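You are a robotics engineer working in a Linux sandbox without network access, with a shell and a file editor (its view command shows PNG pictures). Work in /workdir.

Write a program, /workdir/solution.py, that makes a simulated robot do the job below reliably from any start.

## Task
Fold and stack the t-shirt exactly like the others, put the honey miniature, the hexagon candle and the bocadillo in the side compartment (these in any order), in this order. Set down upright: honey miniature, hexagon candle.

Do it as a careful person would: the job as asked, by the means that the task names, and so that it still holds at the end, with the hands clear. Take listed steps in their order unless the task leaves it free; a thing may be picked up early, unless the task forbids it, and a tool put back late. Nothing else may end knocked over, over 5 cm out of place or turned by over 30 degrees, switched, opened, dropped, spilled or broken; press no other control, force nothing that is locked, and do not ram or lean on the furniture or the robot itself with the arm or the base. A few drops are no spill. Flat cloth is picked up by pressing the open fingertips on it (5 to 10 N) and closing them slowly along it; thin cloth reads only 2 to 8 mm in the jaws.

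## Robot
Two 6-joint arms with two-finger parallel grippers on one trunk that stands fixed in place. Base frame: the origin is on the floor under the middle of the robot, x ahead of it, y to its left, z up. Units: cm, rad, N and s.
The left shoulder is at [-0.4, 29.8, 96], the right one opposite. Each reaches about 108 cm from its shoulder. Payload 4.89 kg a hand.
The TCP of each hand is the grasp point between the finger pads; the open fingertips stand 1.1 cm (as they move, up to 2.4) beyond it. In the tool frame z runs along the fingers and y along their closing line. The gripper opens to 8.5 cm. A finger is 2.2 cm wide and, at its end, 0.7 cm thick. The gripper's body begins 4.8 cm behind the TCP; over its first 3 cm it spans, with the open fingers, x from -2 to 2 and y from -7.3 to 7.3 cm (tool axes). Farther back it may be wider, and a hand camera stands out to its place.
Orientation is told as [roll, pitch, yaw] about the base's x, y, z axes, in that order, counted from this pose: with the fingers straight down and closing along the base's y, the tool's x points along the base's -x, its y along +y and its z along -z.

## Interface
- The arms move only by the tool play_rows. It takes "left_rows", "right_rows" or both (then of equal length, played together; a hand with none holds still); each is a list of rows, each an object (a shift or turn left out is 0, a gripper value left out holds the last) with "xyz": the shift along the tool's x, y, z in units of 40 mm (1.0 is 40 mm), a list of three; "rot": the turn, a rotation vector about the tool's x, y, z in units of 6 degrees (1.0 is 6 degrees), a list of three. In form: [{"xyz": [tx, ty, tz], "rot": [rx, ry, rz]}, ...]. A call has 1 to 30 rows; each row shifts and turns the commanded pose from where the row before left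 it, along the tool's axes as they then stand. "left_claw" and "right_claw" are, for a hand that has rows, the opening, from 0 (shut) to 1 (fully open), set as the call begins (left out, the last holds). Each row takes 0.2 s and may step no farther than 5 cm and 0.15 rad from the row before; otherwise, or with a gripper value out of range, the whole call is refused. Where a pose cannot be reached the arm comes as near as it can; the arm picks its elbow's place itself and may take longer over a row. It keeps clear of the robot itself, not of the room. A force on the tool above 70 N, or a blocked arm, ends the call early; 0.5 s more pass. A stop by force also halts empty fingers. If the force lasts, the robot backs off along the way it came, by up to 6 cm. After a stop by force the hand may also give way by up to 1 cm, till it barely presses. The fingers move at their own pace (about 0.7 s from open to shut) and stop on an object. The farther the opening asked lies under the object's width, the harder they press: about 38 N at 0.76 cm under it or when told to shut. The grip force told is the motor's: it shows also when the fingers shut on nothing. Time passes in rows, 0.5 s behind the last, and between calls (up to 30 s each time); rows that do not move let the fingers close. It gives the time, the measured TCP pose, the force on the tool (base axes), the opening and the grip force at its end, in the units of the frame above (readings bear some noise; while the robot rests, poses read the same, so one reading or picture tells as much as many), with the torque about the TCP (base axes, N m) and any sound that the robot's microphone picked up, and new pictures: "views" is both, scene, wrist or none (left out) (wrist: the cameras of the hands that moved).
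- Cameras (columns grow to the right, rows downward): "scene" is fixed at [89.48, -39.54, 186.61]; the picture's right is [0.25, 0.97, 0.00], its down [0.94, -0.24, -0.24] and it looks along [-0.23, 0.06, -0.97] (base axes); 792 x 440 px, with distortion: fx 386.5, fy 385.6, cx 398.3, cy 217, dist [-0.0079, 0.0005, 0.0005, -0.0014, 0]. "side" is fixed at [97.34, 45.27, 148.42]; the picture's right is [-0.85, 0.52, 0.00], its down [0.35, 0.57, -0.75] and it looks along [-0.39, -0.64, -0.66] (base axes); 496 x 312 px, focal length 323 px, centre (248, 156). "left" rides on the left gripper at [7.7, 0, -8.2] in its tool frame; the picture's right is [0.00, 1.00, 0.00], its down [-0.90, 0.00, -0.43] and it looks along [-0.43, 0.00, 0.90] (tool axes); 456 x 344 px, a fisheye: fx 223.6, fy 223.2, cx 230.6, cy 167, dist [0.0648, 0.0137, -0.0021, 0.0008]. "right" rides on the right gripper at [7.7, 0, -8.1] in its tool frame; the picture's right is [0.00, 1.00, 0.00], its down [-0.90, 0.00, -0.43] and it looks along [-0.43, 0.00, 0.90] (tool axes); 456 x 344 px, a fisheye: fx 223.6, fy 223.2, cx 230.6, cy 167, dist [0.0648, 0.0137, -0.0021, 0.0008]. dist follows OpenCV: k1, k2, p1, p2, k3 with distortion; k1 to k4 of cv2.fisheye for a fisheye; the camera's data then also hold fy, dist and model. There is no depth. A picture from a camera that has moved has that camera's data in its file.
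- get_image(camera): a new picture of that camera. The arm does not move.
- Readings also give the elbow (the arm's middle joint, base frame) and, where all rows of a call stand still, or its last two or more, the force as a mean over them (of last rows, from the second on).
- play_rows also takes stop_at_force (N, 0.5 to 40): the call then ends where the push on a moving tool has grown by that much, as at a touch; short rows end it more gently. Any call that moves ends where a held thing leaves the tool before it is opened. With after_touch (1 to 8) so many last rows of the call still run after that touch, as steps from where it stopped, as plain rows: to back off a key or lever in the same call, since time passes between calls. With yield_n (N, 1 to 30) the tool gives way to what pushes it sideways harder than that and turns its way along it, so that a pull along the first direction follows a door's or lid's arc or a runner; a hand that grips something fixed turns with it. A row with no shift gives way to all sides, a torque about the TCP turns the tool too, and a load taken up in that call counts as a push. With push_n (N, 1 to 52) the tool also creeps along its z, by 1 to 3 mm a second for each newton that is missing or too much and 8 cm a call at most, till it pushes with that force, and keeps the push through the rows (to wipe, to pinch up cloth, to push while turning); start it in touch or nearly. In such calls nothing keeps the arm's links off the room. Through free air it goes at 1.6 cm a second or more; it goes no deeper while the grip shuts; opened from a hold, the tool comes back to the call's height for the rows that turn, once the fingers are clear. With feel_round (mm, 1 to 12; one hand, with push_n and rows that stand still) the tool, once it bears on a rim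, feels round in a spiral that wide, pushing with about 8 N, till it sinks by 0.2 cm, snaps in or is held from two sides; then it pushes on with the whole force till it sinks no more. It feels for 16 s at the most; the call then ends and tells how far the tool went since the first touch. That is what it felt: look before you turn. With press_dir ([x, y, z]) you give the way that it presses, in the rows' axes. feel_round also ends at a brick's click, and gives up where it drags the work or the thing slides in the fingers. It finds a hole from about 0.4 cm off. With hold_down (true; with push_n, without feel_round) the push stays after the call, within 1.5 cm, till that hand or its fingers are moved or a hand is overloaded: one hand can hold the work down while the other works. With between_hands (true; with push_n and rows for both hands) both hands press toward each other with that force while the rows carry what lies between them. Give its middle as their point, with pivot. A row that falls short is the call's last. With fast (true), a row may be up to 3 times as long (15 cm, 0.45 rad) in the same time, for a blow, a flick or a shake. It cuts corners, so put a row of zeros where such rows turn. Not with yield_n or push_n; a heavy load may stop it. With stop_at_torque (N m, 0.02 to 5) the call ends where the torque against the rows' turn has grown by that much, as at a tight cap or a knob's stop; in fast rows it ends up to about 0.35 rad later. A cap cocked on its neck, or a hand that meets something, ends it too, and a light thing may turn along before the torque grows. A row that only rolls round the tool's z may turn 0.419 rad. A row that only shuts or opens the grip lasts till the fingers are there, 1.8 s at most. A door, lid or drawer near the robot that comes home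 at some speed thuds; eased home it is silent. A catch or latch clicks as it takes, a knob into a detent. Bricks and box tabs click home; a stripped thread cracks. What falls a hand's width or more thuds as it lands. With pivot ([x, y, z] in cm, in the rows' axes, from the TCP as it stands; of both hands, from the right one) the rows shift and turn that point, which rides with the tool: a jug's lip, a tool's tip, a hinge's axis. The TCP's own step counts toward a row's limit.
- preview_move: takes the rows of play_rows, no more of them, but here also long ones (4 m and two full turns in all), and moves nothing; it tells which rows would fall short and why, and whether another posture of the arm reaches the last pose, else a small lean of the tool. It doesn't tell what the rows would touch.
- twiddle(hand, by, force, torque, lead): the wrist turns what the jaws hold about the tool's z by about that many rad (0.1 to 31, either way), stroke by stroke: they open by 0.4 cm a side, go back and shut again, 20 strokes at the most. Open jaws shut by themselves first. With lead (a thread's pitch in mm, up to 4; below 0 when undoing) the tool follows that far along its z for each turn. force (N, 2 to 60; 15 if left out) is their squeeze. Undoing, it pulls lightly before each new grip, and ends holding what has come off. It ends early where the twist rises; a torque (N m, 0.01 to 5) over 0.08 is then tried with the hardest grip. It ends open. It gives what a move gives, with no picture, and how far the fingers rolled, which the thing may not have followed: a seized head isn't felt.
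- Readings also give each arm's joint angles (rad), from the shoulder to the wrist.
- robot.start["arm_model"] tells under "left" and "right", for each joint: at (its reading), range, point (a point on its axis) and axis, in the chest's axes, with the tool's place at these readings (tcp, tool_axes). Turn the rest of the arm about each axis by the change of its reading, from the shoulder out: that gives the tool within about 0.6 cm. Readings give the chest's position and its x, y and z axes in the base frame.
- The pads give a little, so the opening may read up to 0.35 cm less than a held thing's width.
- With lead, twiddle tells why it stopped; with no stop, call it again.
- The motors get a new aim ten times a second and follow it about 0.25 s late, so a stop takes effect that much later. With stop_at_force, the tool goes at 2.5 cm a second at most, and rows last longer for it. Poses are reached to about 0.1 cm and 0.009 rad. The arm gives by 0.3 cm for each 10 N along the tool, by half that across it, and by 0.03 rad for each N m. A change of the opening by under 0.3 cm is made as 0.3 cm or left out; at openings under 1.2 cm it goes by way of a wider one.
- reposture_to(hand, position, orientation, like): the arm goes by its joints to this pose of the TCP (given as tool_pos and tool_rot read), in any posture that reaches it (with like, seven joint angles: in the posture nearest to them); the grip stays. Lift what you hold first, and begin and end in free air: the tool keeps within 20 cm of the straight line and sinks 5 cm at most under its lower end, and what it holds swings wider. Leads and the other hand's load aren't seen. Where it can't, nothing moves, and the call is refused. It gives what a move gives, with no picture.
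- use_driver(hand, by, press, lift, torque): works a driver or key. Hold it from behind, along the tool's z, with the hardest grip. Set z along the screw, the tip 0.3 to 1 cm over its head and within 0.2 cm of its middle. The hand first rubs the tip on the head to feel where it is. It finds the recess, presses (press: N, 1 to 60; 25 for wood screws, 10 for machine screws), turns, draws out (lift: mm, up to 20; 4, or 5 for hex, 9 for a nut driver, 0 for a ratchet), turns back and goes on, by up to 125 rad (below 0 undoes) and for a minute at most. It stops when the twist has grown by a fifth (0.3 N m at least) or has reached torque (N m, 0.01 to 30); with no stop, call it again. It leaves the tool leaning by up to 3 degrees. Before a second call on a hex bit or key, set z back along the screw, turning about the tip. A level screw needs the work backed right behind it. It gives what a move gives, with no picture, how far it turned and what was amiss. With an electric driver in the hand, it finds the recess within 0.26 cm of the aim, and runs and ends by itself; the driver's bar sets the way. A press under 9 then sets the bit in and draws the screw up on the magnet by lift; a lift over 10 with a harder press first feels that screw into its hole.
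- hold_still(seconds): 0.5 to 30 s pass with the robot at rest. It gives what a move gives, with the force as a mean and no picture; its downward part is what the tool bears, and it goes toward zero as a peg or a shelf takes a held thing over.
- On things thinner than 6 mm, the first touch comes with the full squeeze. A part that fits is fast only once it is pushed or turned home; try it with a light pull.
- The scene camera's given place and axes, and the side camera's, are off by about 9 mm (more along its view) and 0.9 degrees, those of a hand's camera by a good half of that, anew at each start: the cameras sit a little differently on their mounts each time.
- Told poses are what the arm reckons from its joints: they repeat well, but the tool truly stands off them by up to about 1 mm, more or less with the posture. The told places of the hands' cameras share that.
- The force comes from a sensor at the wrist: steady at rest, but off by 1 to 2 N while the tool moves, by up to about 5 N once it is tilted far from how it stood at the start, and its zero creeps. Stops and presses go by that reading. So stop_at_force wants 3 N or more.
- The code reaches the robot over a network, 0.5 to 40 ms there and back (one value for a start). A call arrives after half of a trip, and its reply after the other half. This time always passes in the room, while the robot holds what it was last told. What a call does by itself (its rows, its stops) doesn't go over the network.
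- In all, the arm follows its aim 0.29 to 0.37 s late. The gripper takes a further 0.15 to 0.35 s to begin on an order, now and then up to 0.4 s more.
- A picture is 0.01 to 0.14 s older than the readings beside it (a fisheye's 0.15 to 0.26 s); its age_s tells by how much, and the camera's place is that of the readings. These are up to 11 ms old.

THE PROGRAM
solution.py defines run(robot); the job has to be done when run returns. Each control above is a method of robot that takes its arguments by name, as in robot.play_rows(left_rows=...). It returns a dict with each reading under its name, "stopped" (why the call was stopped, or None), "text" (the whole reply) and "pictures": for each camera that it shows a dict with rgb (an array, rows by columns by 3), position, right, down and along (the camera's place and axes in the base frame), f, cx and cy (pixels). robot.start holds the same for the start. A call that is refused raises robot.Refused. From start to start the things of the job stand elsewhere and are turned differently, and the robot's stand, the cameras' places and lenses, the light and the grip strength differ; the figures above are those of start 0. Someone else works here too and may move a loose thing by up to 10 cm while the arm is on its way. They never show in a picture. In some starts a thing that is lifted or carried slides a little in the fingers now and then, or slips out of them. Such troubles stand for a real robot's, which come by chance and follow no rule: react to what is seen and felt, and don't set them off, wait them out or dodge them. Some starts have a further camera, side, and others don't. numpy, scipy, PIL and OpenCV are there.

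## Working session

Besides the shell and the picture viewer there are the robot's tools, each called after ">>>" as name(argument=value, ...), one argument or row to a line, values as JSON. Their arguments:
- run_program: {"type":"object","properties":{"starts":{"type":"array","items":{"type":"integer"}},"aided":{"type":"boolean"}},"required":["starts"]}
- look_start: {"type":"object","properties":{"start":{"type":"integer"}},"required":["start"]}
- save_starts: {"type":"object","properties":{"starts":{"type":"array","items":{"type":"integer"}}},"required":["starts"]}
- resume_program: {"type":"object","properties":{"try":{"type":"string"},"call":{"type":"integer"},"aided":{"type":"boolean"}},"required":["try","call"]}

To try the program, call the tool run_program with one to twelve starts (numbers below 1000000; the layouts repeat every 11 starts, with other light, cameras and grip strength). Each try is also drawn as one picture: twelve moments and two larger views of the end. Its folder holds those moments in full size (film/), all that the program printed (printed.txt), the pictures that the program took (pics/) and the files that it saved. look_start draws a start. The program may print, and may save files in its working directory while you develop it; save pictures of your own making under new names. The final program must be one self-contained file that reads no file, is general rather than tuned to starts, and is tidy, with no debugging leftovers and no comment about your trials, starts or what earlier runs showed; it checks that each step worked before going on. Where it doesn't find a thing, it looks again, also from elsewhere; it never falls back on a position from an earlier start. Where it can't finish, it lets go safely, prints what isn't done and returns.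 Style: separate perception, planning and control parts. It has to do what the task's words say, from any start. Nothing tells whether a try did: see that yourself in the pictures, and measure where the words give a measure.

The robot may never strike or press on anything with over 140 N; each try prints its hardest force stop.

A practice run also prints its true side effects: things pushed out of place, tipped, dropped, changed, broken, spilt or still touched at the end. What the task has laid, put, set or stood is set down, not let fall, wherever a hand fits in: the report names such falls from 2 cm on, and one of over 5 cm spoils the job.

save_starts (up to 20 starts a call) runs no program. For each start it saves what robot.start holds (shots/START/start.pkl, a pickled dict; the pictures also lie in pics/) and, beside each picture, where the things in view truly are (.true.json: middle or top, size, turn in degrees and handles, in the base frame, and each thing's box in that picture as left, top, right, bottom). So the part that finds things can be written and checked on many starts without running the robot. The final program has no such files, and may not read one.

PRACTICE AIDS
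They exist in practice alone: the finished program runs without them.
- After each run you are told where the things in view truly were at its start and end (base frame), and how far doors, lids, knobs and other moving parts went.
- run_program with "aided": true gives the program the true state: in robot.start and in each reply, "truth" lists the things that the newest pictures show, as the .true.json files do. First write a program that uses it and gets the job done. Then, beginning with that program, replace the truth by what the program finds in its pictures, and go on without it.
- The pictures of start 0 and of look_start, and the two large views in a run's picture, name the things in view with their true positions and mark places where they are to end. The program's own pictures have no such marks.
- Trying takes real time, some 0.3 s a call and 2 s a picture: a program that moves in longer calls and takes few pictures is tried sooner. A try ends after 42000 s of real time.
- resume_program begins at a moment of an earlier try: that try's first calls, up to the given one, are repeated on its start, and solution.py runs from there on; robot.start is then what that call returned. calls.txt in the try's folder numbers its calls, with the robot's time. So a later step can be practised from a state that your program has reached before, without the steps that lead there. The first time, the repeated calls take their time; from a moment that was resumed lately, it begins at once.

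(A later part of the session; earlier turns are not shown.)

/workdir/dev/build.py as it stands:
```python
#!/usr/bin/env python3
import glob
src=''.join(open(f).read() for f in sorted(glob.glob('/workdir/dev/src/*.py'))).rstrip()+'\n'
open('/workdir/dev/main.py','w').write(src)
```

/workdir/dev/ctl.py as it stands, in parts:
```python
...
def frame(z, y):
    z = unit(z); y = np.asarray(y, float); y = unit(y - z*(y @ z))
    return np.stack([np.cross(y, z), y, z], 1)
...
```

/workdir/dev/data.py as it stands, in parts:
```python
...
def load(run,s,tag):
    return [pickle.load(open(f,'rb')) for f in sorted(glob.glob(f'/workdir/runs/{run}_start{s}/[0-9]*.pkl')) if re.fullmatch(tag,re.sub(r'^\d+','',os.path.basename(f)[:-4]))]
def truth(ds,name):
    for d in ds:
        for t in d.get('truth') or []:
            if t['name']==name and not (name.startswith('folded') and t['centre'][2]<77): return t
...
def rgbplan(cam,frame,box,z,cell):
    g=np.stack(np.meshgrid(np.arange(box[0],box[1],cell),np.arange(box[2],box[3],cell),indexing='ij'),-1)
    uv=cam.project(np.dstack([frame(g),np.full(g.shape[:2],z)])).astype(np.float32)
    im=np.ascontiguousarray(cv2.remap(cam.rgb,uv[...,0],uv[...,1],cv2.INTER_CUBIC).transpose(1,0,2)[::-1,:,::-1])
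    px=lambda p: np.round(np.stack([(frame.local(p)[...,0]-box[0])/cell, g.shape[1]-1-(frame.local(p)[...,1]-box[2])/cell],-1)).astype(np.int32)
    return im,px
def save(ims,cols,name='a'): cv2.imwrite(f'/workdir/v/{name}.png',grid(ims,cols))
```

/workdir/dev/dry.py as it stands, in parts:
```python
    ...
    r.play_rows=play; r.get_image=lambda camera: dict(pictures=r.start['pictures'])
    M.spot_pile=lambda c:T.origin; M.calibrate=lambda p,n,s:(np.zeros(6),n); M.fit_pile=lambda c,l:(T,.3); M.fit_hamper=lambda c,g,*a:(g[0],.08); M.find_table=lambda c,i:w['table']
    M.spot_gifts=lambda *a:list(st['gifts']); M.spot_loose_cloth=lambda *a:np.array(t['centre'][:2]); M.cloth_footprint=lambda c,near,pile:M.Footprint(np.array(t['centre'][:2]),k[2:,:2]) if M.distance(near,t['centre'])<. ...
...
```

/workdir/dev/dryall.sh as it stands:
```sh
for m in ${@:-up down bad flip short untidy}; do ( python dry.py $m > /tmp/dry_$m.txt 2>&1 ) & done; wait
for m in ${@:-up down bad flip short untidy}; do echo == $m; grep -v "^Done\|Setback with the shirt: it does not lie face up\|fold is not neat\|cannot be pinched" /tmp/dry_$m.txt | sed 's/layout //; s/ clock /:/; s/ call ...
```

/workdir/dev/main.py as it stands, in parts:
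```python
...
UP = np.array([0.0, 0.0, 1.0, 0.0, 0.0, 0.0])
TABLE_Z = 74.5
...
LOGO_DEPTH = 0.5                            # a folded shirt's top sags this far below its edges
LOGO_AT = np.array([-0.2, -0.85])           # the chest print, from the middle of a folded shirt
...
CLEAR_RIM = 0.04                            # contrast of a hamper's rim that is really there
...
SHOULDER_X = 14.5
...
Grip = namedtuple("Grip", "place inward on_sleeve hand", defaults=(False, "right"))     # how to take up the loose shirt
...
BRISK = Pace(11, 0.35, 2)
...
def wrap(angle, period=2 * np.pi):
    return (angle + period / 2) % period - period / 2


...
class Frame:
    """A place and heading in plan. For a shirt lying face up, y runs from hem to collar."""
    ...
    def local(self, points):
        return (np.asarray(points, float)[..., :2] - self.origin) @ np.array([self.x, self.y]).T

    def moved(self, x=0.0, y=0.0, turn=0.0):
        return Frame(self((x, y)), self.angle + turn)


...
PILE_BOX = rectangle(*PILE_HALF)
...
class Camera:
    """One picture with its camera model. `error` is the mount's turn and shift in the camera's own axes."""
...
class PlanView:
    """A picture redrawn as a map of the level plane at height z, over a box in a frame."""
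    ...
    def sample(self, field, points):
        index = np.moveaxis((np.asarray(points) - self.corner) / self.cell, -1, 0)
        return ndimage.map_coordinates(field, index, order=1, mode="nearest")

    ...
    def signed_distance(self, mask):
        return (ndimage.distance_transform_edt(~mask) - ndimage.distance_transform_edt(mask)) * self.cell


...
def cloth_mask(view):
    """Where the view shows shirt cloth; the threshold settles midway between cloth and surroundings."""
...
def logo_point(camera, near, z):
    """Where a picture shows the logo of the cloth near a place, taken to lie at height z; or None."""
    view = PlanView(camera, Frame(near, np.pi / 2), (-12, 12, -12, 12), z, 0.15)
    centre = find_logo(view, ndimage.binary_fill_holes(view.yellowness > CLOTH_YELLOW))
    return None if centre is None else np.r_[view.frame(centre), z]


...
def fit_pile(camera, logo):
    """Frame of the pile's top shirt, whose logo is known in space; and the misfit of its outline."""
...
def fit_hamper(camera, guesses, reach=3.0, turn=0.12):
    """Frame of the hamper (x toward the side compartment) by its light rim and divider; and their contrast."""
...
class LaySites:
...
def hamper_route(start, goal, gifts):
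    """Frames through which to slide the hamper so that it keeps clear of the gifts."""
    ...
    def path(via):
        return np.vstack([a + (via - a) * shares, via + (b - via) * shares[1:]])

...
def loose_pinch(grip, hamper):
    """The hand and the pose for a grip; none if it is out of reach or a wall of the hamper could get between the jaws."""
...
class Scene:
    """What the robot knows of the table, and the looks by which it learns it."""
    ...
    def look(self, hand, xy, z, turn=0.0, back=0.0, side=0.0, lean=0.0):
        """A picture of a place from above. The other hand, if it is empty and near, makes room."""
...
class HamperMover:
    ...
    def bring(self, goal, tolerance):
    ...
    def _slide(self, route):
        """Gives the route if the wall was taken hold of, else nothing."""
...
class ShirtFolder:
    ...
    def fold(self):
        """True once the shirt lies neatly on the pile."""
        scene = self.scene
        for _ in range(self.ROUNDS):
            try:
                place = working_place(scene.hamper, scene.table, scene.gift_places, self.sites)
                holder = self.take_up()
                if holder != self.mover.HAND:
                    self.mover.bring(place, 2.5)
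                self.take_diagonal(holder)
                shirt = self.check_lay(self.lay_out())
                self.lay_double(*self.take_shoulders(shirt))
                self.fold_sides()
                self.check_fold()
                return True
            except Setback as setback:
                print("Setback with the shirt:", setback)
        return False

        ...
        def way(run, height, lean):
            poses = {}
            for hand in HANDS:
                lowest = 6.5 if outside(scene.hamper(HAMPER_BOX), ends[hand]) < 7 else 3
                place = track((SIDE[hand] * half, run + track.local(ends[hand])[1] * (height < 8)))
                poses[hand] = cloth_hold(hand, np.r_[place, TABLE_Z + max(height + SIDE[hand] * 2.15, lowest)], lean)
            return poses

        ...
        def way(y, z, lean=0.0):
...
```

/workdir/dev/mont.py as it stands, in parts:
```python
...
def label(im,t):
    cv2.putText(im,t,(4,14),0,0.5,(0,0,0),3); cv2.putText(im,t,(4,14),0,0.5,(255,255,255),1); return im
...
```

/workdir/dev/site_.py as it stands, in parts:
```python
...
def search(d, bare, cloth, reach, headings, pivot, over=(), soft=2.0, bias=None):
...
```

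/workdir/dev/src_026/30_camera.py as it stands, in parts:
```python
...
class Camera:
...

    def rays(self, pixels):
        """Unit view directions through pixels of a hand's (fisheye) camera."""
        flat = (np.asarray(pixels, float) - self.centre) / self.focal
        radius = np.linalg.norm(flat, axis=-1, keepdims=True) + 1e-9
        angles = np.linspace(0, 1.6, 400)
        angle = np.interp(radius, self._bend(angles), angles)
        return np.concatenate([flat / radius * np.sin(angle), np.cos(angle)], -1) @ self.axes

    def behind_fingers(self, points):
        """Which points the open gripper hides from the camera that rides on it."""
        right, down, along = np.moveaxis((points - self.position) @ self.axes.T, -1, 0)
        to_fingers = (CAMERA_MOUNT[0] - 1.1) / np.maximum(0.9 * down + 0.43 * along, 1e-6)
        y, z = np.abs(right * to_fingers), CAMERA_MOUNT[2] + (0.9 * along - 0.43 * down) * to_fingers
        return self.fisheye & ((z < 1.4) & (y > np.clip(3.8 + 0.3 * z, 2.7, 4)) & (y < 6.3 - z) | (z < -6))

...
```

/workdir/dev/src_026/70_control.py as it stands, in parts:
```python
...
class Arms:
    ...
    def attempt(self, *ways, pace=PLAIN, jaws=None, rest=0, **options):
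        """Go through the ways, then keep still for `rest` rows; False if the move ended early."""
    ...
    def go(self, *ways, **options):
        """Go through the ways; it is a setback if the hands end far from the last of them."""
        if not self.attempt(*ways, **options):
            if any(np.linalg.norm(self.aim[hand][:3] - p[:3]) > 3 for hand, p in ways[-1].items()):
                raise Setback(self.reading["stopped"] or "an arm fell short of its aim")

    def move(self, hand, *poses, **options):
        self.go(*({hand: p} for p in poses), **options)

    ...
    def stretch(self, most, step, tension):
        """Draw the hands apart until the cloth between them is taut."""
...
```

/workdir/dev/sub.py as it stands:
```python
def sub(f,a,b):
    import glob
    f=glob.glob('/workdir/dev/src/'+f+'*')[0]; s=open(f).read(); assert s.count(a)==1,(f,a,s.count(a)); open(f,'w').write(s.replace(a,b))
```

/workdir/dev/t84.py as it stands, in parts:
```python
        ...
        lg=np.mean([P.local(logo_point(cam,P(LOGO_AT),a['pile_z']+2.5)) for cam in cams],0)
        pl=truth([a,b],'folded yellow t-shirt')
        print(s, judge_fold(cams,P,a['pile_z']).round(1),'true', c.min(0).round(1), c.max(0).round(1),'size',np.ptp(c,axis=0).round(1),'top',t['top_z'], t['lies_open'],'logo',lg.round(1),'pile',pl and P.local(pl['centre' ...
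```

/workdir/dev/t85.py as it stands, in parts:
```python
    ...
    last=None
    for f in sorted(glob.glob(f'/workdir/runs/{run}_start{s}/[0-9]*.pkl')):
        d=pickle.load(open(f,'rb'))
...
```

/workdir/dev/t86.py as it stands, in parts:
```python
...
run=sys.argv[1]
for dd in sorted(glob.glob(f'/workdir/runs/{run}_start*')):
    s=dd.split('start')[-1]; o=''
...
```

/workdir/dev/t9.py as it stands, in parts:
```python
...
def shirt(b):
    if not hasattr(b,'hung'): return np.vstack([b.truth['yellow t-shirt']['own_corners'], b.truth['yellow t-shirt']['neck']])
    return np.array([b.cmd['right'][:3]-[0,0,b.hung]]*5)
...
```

```bash
cd /workdir/dev; cat > t87.py <<'E'
from main import *; from data import *
import sys
ims=[]
for s,ks in ((4402,(0,1,2)),(4413,(0,1)),(4405,(1,)),(4409,(1,)),(4404,(0,))):
    D=load('026',s,'fold_sides_right')
    for k in ks:
        d=D[k]; P=Frame(*d['pile']); c=Camera(d['pic'],d['error']); top=d['pile_z']
        im,px=rgbplan(c,P,(-33,19,-18,18),top+.6,.15); cv2.polylines(im,[px(P(PILE_BOX))],True,(255,0,0)); ims.append(label(im,f'{s} {k}'))
for s,k in ((4402,1),(4405,1),(4409,1),(4413,0)):
    d=load('026',s,'check_lay_right')[k]; c=Camera(d['pic'],d['error']); t=truth([d],'yellow t-shirt'); P=Frame(*d['pile'])
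    im=cv2.resize(d['pic']['rgb'][...,::-1],(347,240)); ims.append(label(im,f'{s} lay{k}'))
save(ims,4)
E
python t87.py; sed -n '/\[33[0-9]s.*take_shoulders/,/lay_double/p' ../runs/026_start4405/log.txt | cut -c1-170 | head -30; sed -n '/> fold_sides/,/span/p' ../runs/026_start4413/log.txt | head -16 | cut -c1-170
```

```text
#205 [335s r9615] > take_shoulders
#205 [335s r9615]    shoulder_pinches {l:(14.5 [ 66.61 -42.37  75.12  -0.7    0.52  -0.31]) r:(14.5 [ 88.86 -60.96  74.58   2.35  -0.01   0.15])} cpu0.0
#207 [339s r9664]      press L[ 65.57 -41.58  77.14] F[-2.1  2.   2.7] w3.38 R[ 88.78 -61.37  77.22] F[ 0.2  0.4 -0.2] w3.46
#208 [340s r9694]      press L[ 65.57 -41.59  77.13] F[-1.9  2.6  5.9] w3.38 R[ 88.77 -61.35  77.13] F[-0.5  0.6  3.5] w3.5
#209 [342s r9750]      pinch L[ 65.57 -41.59  77.14] F[-1.8  1.   5.9] w0.19 R[ 88.78 -61.34  77.13] F[-0.6  0.5  3.8] w3.5
#210 [343s r9808]      pinch L[ 65.57 -41.6   77.14] F[-1.8  1.2  6.2] w0.19 R[ 88.77 -61.39  77.03] F[-0.7 -1.3  2.1] w0.0
#214 [348s r9986]      press L[ 65.58 -41.6   77.14] F[-2.1  1.5  6.7] w0.19 R[ 88.97 -61.16  77.25] F[-0.2 -0.3 -0.1] w3.38
#215 [349s r10020]      press L[ 65.57 -41.6   77.14] F[-1.6  1.   6.2] w0.19 R[ 88.95 -61.16  77.15] F[-0.8  0.9  3.1] w3.38
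#216 [350s r10081]      pinch L[ 65.57 -41.6   77.14] F[-1.5  1.3  6. ] w0.19 R[ 88.94 -61.15  77.01] F[-0.8  0.4  2.2] w0.0
#220 [355s r10267]      press L[ 65.58 -41.6   77.14] F[-2.   1.5  6.3] w0.19 R[ 89.18 -60.98  77.33] F[-0.3  0.   0.3] w3.38
#221 [356s r10301]      press L[ 65.57 -41.59  77.14] F[-1.6  1.   6.1] w0.19 R[ 89.15 -60.95  77.11] F[-0.6  0.7  4.2] w3.38
#222 [358s r10376]      pinch L[ 65.57 -41.6   77.14] F[-1.6  1.1  6. ] w0.19 R[ 89.14 -60.95  77.06] F[-0.3  0.2  3.5] w0.15
#223 [361s r10497] < take_shoulders ({l:[14.5  38.11] r:[-14.5   38.11]} {l:8.88e-16 r:-0.1}) L[ 71.74 -33.66 118.42] F[-1.9  0.8  0.1] w0.19 R[ 94.41 -53.08 118.76] F[-0
#223 [361s r10497] > lay_double
#109 [161s r3782] > fold_sides
#111 [164s r3789]    fit_hamper (F(77.3,18.7,189.6) 0.0341) cpu0.0
#111 [164s r3790]    fit_hamper (F(77.3,18.7,189.6) 0.0341) cpu0.9
#113 [168s r3836]      press L[85.9  18.79 81.93] F[-2.1 -0.2  4.9] w5.52 R[72.31 15.61 81.87] F[-2.   0.   4.9] w5.56
#114 [169s r3868]      press L[85.9  18.78 81.91] F[-2.4  0.3  5.9] w5.52 R[72.29 15.61 81.86] F[-1.1 -0.3  5.8] w5.56
#115 [170s r3896]      press L[85.9  18.78 81.89] F[-2.6  0.3  7.8] w5.56 R[72.29 15.63 81.82] F[-1.3 -0.4  8.6] w5.6
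#117 [173s r4041]      pinch L[85.96 18.75 82.34] F[-0.9 -0.2  6.4] w0.64 R[72.3  15.64 81.82] F[-1.4 -0.6  8.8] w5.6
#119 [177s r4238]      pinch L[85.96 18.76 82.34] F[-1.  -0.4  6.6] w0.64 R[72.37 15.61 82.23] F[-0.6 -1.2  7.6] w0.71
#121 [181s r4409]      stretch L[ 83.49  24.44 116.17] F[-1.5 -0.2  0.1] w0.6 R[ 69.86  20.97 115.92] F[ 0.3  0.7 -0.9] w0.69
#122 [182s r4443]      stretch L[ 83.82  24.52 116.3 ] F[-4.4 -0.6 -0.4] w0.6 R[ 69.55  20.81 115.98] F[ 3.4  1.6 -0.8] w0.69
#122 [182s r4443]    span 13.9
#270 [439s r12491] > fold_sides
#272 [442s r12499]    fit_hamper (F(77.3,18.8,189.4) 0.0412) cpu0.0
#272 [442s r12501]    fit_hamper (F(77.3,18.8,189.4) 0.0412) cpu1.3
#274 [447s r12553]      press L[85.95 19.58 81.98] F[-1.9  0.5  4.5] w5.56 R[72.41 16.59 81.85] F[-0.7  0.8  7.8] w5.6
#275 [447s r12586]      press L[85.95 19.57 81.93] F[-2.8  0.6  8.3] w5.56 R[72.42 16.62 81.84] F[-1.6  0.4  9.4] w5.64
```

View /workdir/v/a.png

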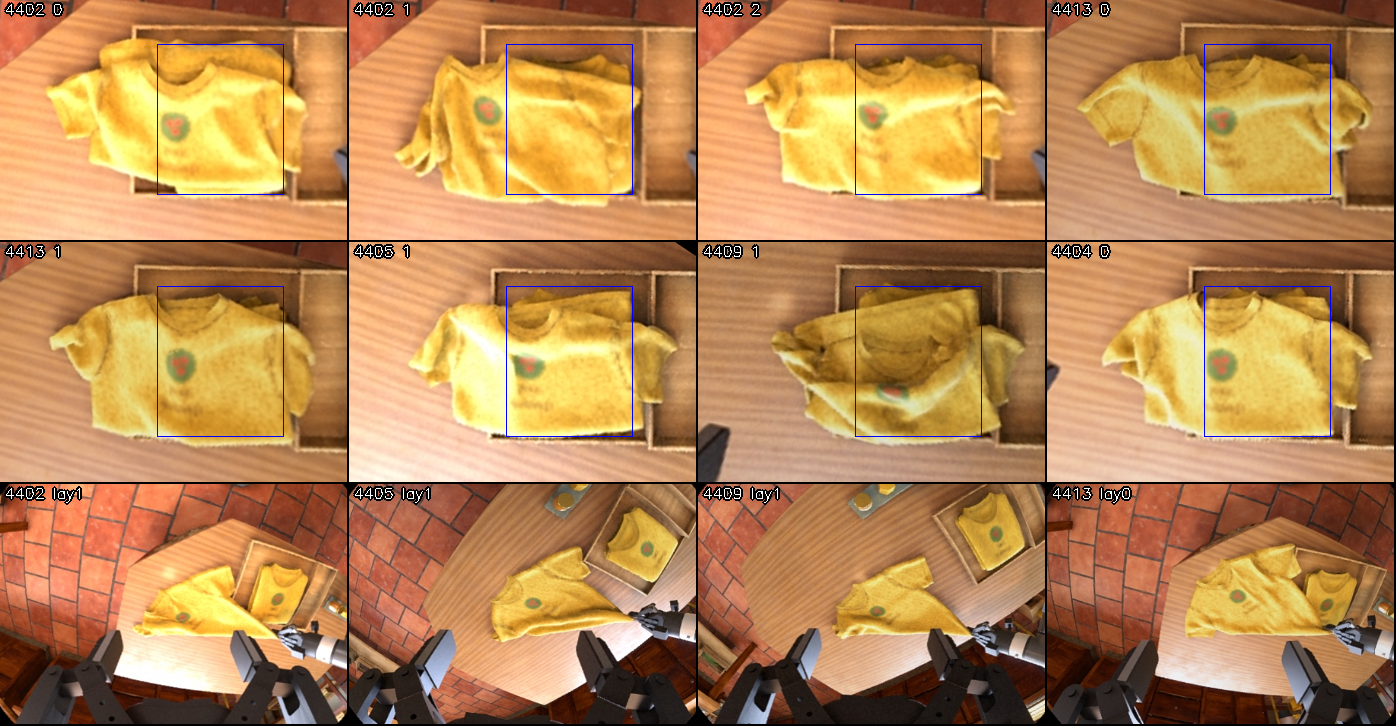

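```bash
cd /workdir/dev; cat > t88.py <<'E'
from main import *; from data import *
import sys
for run in sys.argv[1:]:
  for dd in sorted(glob.glob(f'/workdir/runs/{run}_start*')):
    s=dd.split('start')[-1]; F=sorted(glob.glob(dd+'/[0-9]*.pkl')); o=''; done=False
    for f,g in zip(F,F[1:]):
        tag=re.sub(r'^\d+','',os.path.basename(f)[:-4])
        if tag.startswith(('check_fold','is_neat')): done=True
        if not (tag=='check_lay_right' or (tag in('find_hamper_left','bring_left') and not done)): continue
        d=pickle.load(open(f,'rb')); e=pickle.load(open(g,'rb')); P=Frame(*e['pile']); c=Camera(d['pic'],d['error']); t=truth([d],'folded yellow t-shirt')
        if not t: o+=' | unseen'; continue
        T=Frame(t['centre'],P.angle+wrap(np.radians(t['yaw'])-P.angle+np.pi/2,np.pi))
        logo=logo_point(c,P(LOGO_AT),d['pile_z']-LOGO_DEPTH)
        o+=f" | {tag[:6]} was {T.local(P.origin).round(1)} {np.degrees(wrap(P.angle-T.angle)):.0f}"
        if logo is None: o+=' nologo'; continue
        Q,m=fit_pile(c,logo); o+=f" fit {T.local(Q.origin).round(1)} {np.degrees(wrap(Q.angle-T.angle)):.0f} m{m:.2f}"
    print(s,int(s)%11,o[:260])
E
python t88.py 022 026 | sed 's/  */ /g; s/\[ /[/g'; grep -h -A6 "> lay_double" ../runs/0{17,18,22}_start*/log.txt | grep " span" | awk '{print $NF}' | sort | uniq -c
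```

```text
660 0 | bring_ was [0.2 -0.2] 1 fit [0.1 -0.1] 1 m0.32 | check_ was [0.2 -0.2] 1 fit [0. -0.3] 2 m0.49
661 1 | bring_ was [0. -0.5] 3 fit [-0.1 0. ] 0 m0.33 | check_ was [0. -0.5] 3 fit [0.2 -0.2] 2 m0.51
662 2 | bring_ was [-1.4 2.1] -4 fit [0. 0.1] 1 m0.19 | check_ was [-1.4 2.1] -4 fit [0. 0.1] 0 m0.78
663 3 | check_ was [-0. -0.] 1 fit [-0.2 0.1] 1 m0.42
664 4 | check_ was [-0. -0.] 1 fit [-0.2 0. ] -0 m0.74
665 5 | check_ was [-0.1 0.1] 1 fit [-0.2 0.1] 2 m0.24
666 6 | check_ was [-0.1 -0.1] 1 fit [-0. -0.2] 1 m0.42
667 7 | bring_ was [0.3 -0.6] 3 fit [-0. 0.3] 1 m0.30 | check_ was [0.3 -0.6] 3 fit [-0.1 0.1] 2 m0.47
668 8 | check_ was [-0.2 0.1] 1 fit [0. -0.1] 3 m0.72
669 9 | bring_ was [-0. -0.3] 2 fit [-0.3 0. ] 0 m0.34 | check_ was [-0. -0.3] 2 fit [-0.5 0. ] 1 m0.40
670 10 | bring_ was [0.4 -0.5] 2 fit [0. -0.1] 0 m0.31 | check_ was [0.4 -0.5] 2 fit [-0.1 0.1] 2 m0.44
673 2 | bring_ was [-1.7 2.1] -5 fit [-0. 0.] 1 m0.20 | check_ was [-1.7 2.1] -5 fit [0.1 -0.1] 1 m0.78
4400 0 | find_h was [0.1 -0.3] 1 fit [-0.1 0. ] 0 m0.32 | check_ was [0.1 -0.3] 1 fit [0.1 0.2] 2 m0.44 | check_ was [0.1 -0.3] 1 fit [0. 0.2] 2 m0.41 | check_ was [0.1 -0.3] 1 fit [-0. 0.3] 2 m0.35 | check_ was [0.1 -0.3] 1 fit [0.1 0.2] 1 m0.42
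4401 1 | find_h was [0.1 -0.9] 3 fit [-0.2 -0.2] -0 m0.35 | check_ was [0.1 -0.9] 3 fit [-0.2 0. ] 2 m0.47 | check_ was [0.1 -0.9] 3 fit [-0.2 0.1] 1 m0.48 | check_ was [0.1 -0.9] 3 fit [-0.3 -0. ] 3 m0.63 | check_ was [0.1 -0.9] 3 fit [-0.2 0. ] 2 m0.47
4402 2 | find_h was [-1.4 1.5] -3 fit [-0. 0.1] 0 m0.19 | check_ was [-1.4 1.5] -3 fit [-0.5 0.2] 1 m0.82 | check_ was [-1.5 1.8] -3 fit [-0.6 0.1] 2 m0.63 | check_ was [-1.5 1.8] -3 fit [-0.7 0.2] 4 m0.74
4403 3 | check_ was [-0.2 0.1] 1 fit [-0.1 0. ] -0 m0.49 | check_ was [-0.2 0.1] 1 fit [-0.1 -0. ] 1 m0.48
4404 4 | check_ was [-0.1 0.1] 1 fit [-0.2 0.3] 1 m0.67 | check_ was [-0.1 0.1] 1 fit [-0.1 0.2] 0 m0.68
4405 5 | check_ was [-0.1 0. ] 1 fit [-0. -0.1] 2 m0.26 | check_ was [-0.1 0. ] 1 fit [-0. -0.1] 2 m0.27 | check_ was [-0.1 0. ] 1 fit [-0.1 -0.1] 1 m0.26 | check_ was [-0.1 0. ] 1 fit [-0.1 -0.1] 2 m0.22
4406 6 | check_ was [-0. -0.] 1 fit [-0.1 0. ] 2 m0.39 | check_ was [-0.1 0. ] 2 fit [-0. 0.] 1 m0.44
4407 7 | find_h was [-0.1 -0.3] 2 fit [-0.2 -0.1] 1 m0.31 | check_ was [-0.1 -0.3] 2 fit [0.1 -0.2] 0 m0.49 | check_ was [-0.1 -0.3] 2 fit [0.2 -0.2] 0 m0.49
4408 8 | check_ was [-0.1 -0.1] 1 fit [0.1 0. ] 1 m0.69 | check_ was [-0.1 -0.1] 1 fit [-0. 0.] 1 m0.32
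4409 9 | find_h was [0.2 -0.5] 2 fit [-0.1 0.1] -1 m0.33 | check_ was [0.2 -0.5] 2 fit [0. -0.1] 1 m0.41 | check_ was [0.2 -0.5] 2 fit [0. -0.1] 0 m0.43
4410 10 | find_h was [0.1 -0. ] 1 fit [-0. -0.] 1 m0.32 | check_ was [0.1 -0. ] 1 fit [0. -0.2] 1 m0.46 | check_ was [0.1 -0. ] 2 fit [0. -0.2] 2 m0.48
4413 2 | find_h was [-1.5 1.8] -3 fit [0.1 0.1] 0 m0.21 | check_ was [-1.5 1.8] -3 fit [0.5 -0.2] 6 m0.83 | check_ was [-1.5 1.8] -3 fit [0.5 -0.2] 7 m0.79 | check_ was [-1.5 1.8] -3 fit [0.5 -0.2] 2 m0.86 | check_ was [-1.5 1.8] -3 fit [0.6 -0.3] 8 m0.82
      1 30.0
     12 31.0
      1 31.5
     18 32.0
```

```bash
cd /workdir/dev; cat > t89.py <<'E'
from main import *; from data import *
import sys
for run in sys.argv[1:]:
  for dd in sorted(glob.glob(f'/workdir/runs/{run}_start*')):
    s=dd.split('start')[-1]
    if int(s)%11 not in (0,1,2,7,9,10): continue
    o=''
    for tag in ('(is_neat|check_fold)_right','(find_hamper|bring)_left|end_.*'):
        D=load(run,s,tag)[::-1]; t=truth(D,'yellow t-shirt'); p=truth(D,'folded yellow t-shirt'); P=Frame(*D[0]['pile'])
        T=Frame(p['centre'],P.angle+wrap(np.radians(p['yaw'])-P.angle+np.pi/2,np.pi)); c=T.local(np.array(t['corners']))
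        o+=f" | c{T.local(t['centre']).round(1)} ext {c.min(0).round(1)}{c.max(0).round(1)} top {t['top_z']}"
    print(s,int(s)%11,o)
E
python t89.py 022 026 | sed 's/  */ /g; s/\[ /[/g'
```

```text
660 0 | c[0.3 -1.4] ext [-9.6 -12.2][8.9 9.4] top 82.8 | c[0.3 -1.5] ext [-9.5 -12.2][8.9 9.4] top 82.8
661 1 | c[0.5 -0.5] ext [-8.8 -11.5][8.7 10.4] top 83.1 | c[0.4 -0.5] ext [-8.7 -11.4][8.6 10.5] top 83.1
662 2 | c[-1.2 1.7] ext [-10.6 -9. ][7.7 14.2] top 83.3 | c[-1.2 1.6] ext [-10.7 -9. ][7.7 14.2] top 83.3
667 7 | c[0.6 -1.4] ext [-9.4 -12.3][9.1 10.8] top 82.7 | c[0.6 -1.5] ext [-9.5 -12.4][9.1 10.7] top 82.7
669 9 | c[-0.2 -1.8] ext [-9. -12.7][8.5 9.2] top 82.9 | c[-0.1 -1.8] ext [-8.9 -12.7][8.6 9.3] top 82.9
670 10 | c[0.2 -1.3] ext [-8.3 -12.4][9. 10.4] top 82.7 | c[0.2 -1.3] ext [-8.3 -12.4][9. 10.4] top 82.7
673 2 | c[-2.2 0.9] ext [-11.7 -9.4][7.6 13. ] top 82.7 | c[-2.1 0.8] ext [-11.7 -9.4][7.7 13. ] top 82.7
4400 0 | c[0.3 -1.8] ext [-8.8 -12.2][8.9 9.8] top 82.5 | c[0.3 -1.8] ext [-8.9 -12.1][8.9 9.8] top 82.5
4401 1 | c[0.1 -1.3] ext [-9.5 -11.7][8.3 9.8] top 82.7 | c[0.1 -1.2] ext [-9.5 -11.6][8.3 9.9] top 82.7
4402 2 | c[-1.4 0.7] ext [-9.8 -10.5][7.7 12.3] top 83.6 | c[-1.4 0.7] ext [-9.8 -10.4][7.7 12.3] top 83.6
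4407 7 | c[0.1 -1.7] ext [-9. -12.5][9.6 10.5] top 82.7 | c[0.2 -1.7] ext [-9. -12.5][9.6 10.4] top 82.7
4409 9 | c[0.2 -1.8] ext [-8.2 -12.3][9.1 9.3] top 82.6 | c[-30.2 -2.7] ext [-37.7 -9.3][-23. 2.5] top 84.9
4410 10 | c[0.3 -0.7] ext [-8.8 -11.7][8.6 11. ] top 83.0 | c[0.2 -0.7] ext [-8.8 -11.7][8.5 11. ] top 83.0
4413 2 | c[-1.7 1. ] ext [-10.9 -9.7][7.9 13.5] top 82.6 | c[-1.7 0.9] ext [-11.1 -9.8][8. 13.5] top 82.6
```

```bash
cd /workdir/dev; cat > e28.py <<'E'
from sub import sub
sub('10',"NEAT = (2.4, 2.4, 2.4, 1.5) ","NEAT = (2.0, 2.2, 2.4, 1.5) ")
sub('80','''        self.hamper, _ = fit_hamper(cameras[-1], [pile.moved(4.7), pile.moved(-4.7, 0, np.pi)])
        self.pile_in_hamper = (*self.hamper.local(pile.origin), wrap(pile.angle - self.hamper.angle))
''','''        self.hamper, _ = fit_hamper(cameras[-1], [pile.moved(4.7), pile.moved(-4.7, 0, np.pi)])
        self.pile_in_hamper = self.hamper.move_to(pile)
''')
sub('20','''        return Frame(self((x, y)), self.angle + turn)
''','''        return Frame(self((x, y)), self.angle + turn)

    def move_to(self, other):
        """The shift and turn, as `moved` takes them, that lead to another frame."""
        return (*self.local(other.origin), wrap(other.angle - self.angle))
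''')
sub('85',"(*site.local(shirt.origin), wrap(shirt.angle - site.angle)))","site.move_to(shirt))")
sub('80','''    def find_hamper(self, hand, *guesses):
        """Look for the hamper at one likely place after another, and last where it was."""
        for guess, (back, side) in product(guesses + (self.hamper,), ((16, 0), (6, 8))):
            hamper, contrast = fit_hamper(self.look(hand, guess.origin, 112, 0, back, side), [guess], 11, 0.5)
            if contrast > CLEAR_RIM:
                self.hamper = hamper
                return
''','''    def follow_pile(self, camera):
        """Take the pile's place in the hamper from a picture that plainly shows its top; it creeps as the hamper slides."""
        logo = logo_point(camera, self.pile(LOGO_AT), self.pile_z - LOGO_DEPTH)
        if logo is not None:
            pile, misfit = fit_pile(camera, logo)
            if misfit < 0.7 and abs(wrap(pile.angle - self.pile.angle)) < 0.3:
                self.pile_in_hamper = self.hamper.move_to(pile)

    def find_hamper(self, hand, *guesses):
        """Look for the hamper at one likely place after another, and last where it was; gives the picture that shows it."""
        for guess, (back, side) in product(guesses + (self.hamper,), ((16, 0), (6, 8))):
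            camera = self.look(hand, guess.origin, 112, 0, back, side)
            hamper, contrast = fit_hamper(camera, [guess], 11, 0.5)
            if contrast > CLEAR_RIM:
                self.hamper = hamper
                return camera
''')
sub('80','''            route = hamper_route(self.scene.hamper, goal, self.scene.board + self.scene.gift_places)
            self.scene.find_hamper(self.HAND, *self._slide(route)[::-5])
''','''            passed = self._slide(hamper_route(scene.hamper, goal, scene.board + scene.gift_places))
            scene.follow_pile(scene.find_hamper(self.HAND, *passed[::-5]))
''')
sub('80','''    def bring(self, goal, tolerance):
''','''    def bring(self, goal, tolerance):
        scene = self.scene
''')
sub('85','''        half = holds["left"][0] - middle

''','''        half = holds["left"][0] - middle + 0.5

''')
sub('85',"arms.stretch(3, 1.0, 0.9)","arms.stretch(2, 1.0, 0.9)")
sub('85',"Grip(pile((self.MIDDLE_X - 5, 10.5)), -pile.y)","Grip(pile((self.MIDDLE_X - SHOULDER_X, 3)), -pile.y)")
sub('70','''        self.go({hand: p + UP * 12 for hand, p in way.items()}, {hand: p + UP * 2 for hand, p in way.items()},
                pace=BRISK, jaws=width)
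''','''        if not self.attempt(*({hand: p + UP * z for hand, p in way.items()} for z in (12, 2)), pace=BRISK, jaws=width):
            for hand in sorted(way, key=lambda hand: -self.aim[hand][2]):       # the arms were in each other's way
                self.move(hand, way[hand] + UP * 12, way[hand] + UP * 2, pace=BRISK, jaws=width)
''')
E
python e28.py; python build.py; grep -n "def go\b" -B2 -A8 src/70_control.py | head -20; sed -n '/\[321s/,/SETBACK/p' ../runs/026_start4413/log.txt | cut -c1-260 | head -12; python - <<'E'
from main import *; from data import *
# where the new re-grip falls on the doubled shirts, and whether it is reachable
for dd in sorted(glob.glob('/workdir/runs/026_start*')):
    s=dd.split('start')[-1]; o=''
    for d in load('026',s,'fold_sides_right'):
        P=Frame(*d['pile']); c=Camera(d['pic'],d['error']); v=PlanView(c,P,(-36,0,-18,18),TABLE_Z+1,.2); g=v.signed_distance(cloth_mask(v))
        q=np.array([(-21.2,3.)]); o+=f" {v.sample(g,q)[0]:.1f} {loose_pinch(Grip(P(q[0]),-P.y),P.moved(4.7))[0]}"
    print(s,o)
E
```

```text
56-        return True
57-
58:    def go(self, *ways, **options):
59-        """Go through the ways; it is a setback if the hands end far from the last of them."""
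60-        if not self.attempt(*ways, **options):
61-            if any(np.linalg.norm(self.aim[hand][:3] - p[:3]) > 3 for hand, p in ways[-1].items()):
62-                raise Setback(self.reading["stopped"] or "an arm fell short of its aim")
63-
64-    def move(self, hand, *poses, **options):
65-        self.go(*({hand: p} for p in poses), **options)
66-
#205 [321s r8530]    fit_hamper (F(77.3,19.3,191.3) 0.0356) cpu0.0
#205 [321s r8531]    fit_hamper (F(77.3,19.3,191.3) 0.0356) cpu1.3
#205 [321s r8532]    fit_collar (F(104.6,18.9,252.7) 0.385 True) cpu0.2
#205 [321s r8532]    shoulder_pinches {l:(14.5 [ 79.24 -13.87  74.58  -0.3    0.13   0.07]) r:(14.5 [106.93 -22.48  75.12   2.84   0.6   -0.08])} cpu0.0
#207 [325s r8680] < check_lay F(104.6,18.9,252.7) L[85.23 20.67 93.57] F[ 0.9  0.7 -0.1] w4.05 R[ 77.9  -11.28 114.48] F[-1.   0.2  0.6] w8.53
#207 [325s r8680] > take_shoulders
#207 [325s r8680]    shoulder_pinches {l:(14.5 [ 79.24 -13.87  74.58  -0.3    0.13   0.07]) r:(14.5 [106.93 -22.48  75.12   2.84   0.6   -0.08])} cpu0.0
#208 [328s r8689]   !! pinch left hand out of reach, approached as far as the arm can: row 10 (row 10: the arm would meet the other arm; short by 1.0 cm and 0.0 rad)
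#208 [328s r8689] < SETBACK take_shoulders an arm fell short of its aim L[ 79.14 -13.41  85.01] F[0.3 0.8 0.4] w3.44 R[105.28 -22.3   84.33] F[-1.3  1.2 -0.8] w3.36
4400  -3.0 right -3.7 right
4401  -3.2 right -2.5 right
4402  -3.0 right -0.2 right -3.4 right
4403  -3.6 right -2.8 right
4404  -3.0 right -1.8 right
4405  -3.9 right -1.8 right -1.7 right
4406  -3.0 right -3.9 right
4407  -3.0 right -1.3 right
4408  -3.9 right -3.0 right
4409  -3.0 right -0.3 right
4410  -3.5 right -2.1 right
4413  -4.0 right -2.3 right
```

```bash
cd /workdir/dev; cat > e29.py <<'E'
from sub import sub
sub('70','''        if not self.attempt(*({hand: p + UP * z for hand, p in way.items()} for z in (12, 2)), pace=BRISK, jaws=width):
            for hand in sorted(way, key=lambda hand: -self.aim[hand][2]):       # the arms were in each other's way
                self.move(hand, way[hand] + UP * 12, way[hand] + UP * 2, pace=BRISK, jaws=width)
''','''        self.go(*({hand: p + UP * z for hand, p in way.items()} for z in (12, 2)), pace=BRISK, jaws=width)
''')
E
python e29.py; python build.py; sed -i 's/M.fit_pile=lambda c,l:(T,.3)/M.fit_pile=lambda c,l:(T,.3) if M.distance(l,T.origin)<1e-6 else (M.Frame(l,T.angle),.8)/' dry.py; bash dryall.sh up untidy 2>&1 | sed 's/.*out=old(\*\*kw);//' ; python - <<'E'
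import ast,re
src=open('main.py').read(); t=ast.parse(src)
names=set()
for n in ast.walk(t):
    if isinstance(n,(ast.FunctionDef,ast.ClassDef)): names.add(n.name)
for n in t.body:
    if isinstance(n,ast.Assign):
        for x in n.targets: names.add(x.id)
print('unused:',[n for n in names if len(re.findall(r'\b'+n+r'\b',src))<2])
print('longest line',max(map(len,src.split('\n'))), 'lines',src.count('\n'))
print([l for l in src.split('\n') if re.search(r'open\(|pickle|truth|start\d|trial run|debug|TODO',l)])
E
diff solution_025.py main.py | grep -c '^[<>]'
python - <<'E'
# follow_pile on the stored after-slide pictures, through the real method
import sys; sys.path.insert(0,'/workdir/dev')
from main import *; from data import *
for s in (4402,4413,4401,4400):
    F=sorted(glob.glob(f'/workdir/runs/026_start{s}/[0-9]*.pkl')); i=next(k for k,f in enumerate(F) if 'find_hamper' in f)
    d,e=(pickle.load(open(F[k],'rb')) for k in (i,i+1)); sc=Scene(None,None); P=Frame(*e['pile']); sc.hamper=P.moved(5,.1,.01); sc.pile_in_hamper=sc.hamper.move_to(P); sc.pile_z=d['pile_z']
    t=truth([d],'folded yellow t-shirt'); a=sc.pile.local(t['centre']); sc.follow_pile(Camera(d['pic'],d['error'])); print(s,a,sc.pile.local(t['centre']))
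E
```

```text
== up
0:264;1:266;2:273;3:231;4:230;5:229;6:232;7:268;8:232;9:264;10:267;

== untidy
0:401;1:403;2:415;3:368;4:367;5:366;6:370;7:405;8:371;9:400;10:405;

unused: ['__call__', 'rays']
longest line 134 lines 1785
[]
151
4402 [ 1.49 -1.47] [ 0.04 -0.12]
4413 [ 1.6  -1.72] [-0.13 -0.07]
4401 [-0.05  0.9 ] [0.22 0.15]
4400 [-0.13  0.27] [ 0.07 -0.03]
```

```bash
cd /workdir/dev; python - <<'E'
import re
s=open('src/30_camera.py').read()
a=s.index('    def rays(self, pixels):'); b=s.index('    def behind_fingers')
s=s[:a]+s[b:]
open('src/30_camera.py','w').write(s)
E
python build.py; grep -n "rays\|_bend" main.py; python dry.py up 134 2>&1 | tail -2; cp main.py ../solution.py; rm -rf src_027; cp -r src src_027; cd ..; python -c "import solution; print(solution.run)"; rm -rf __pycache__
```

```text
235:    def _bend(self, angle):
242:            flat = q[..., :2] * (self._bend(np.minimum(np.arctan2(radius, q[..., 2]), 1.6)) / radius)[..., None]
Done.
layout 2 clock 273 calls 208
<function run at 0x7fdd28fa2ca0>
```

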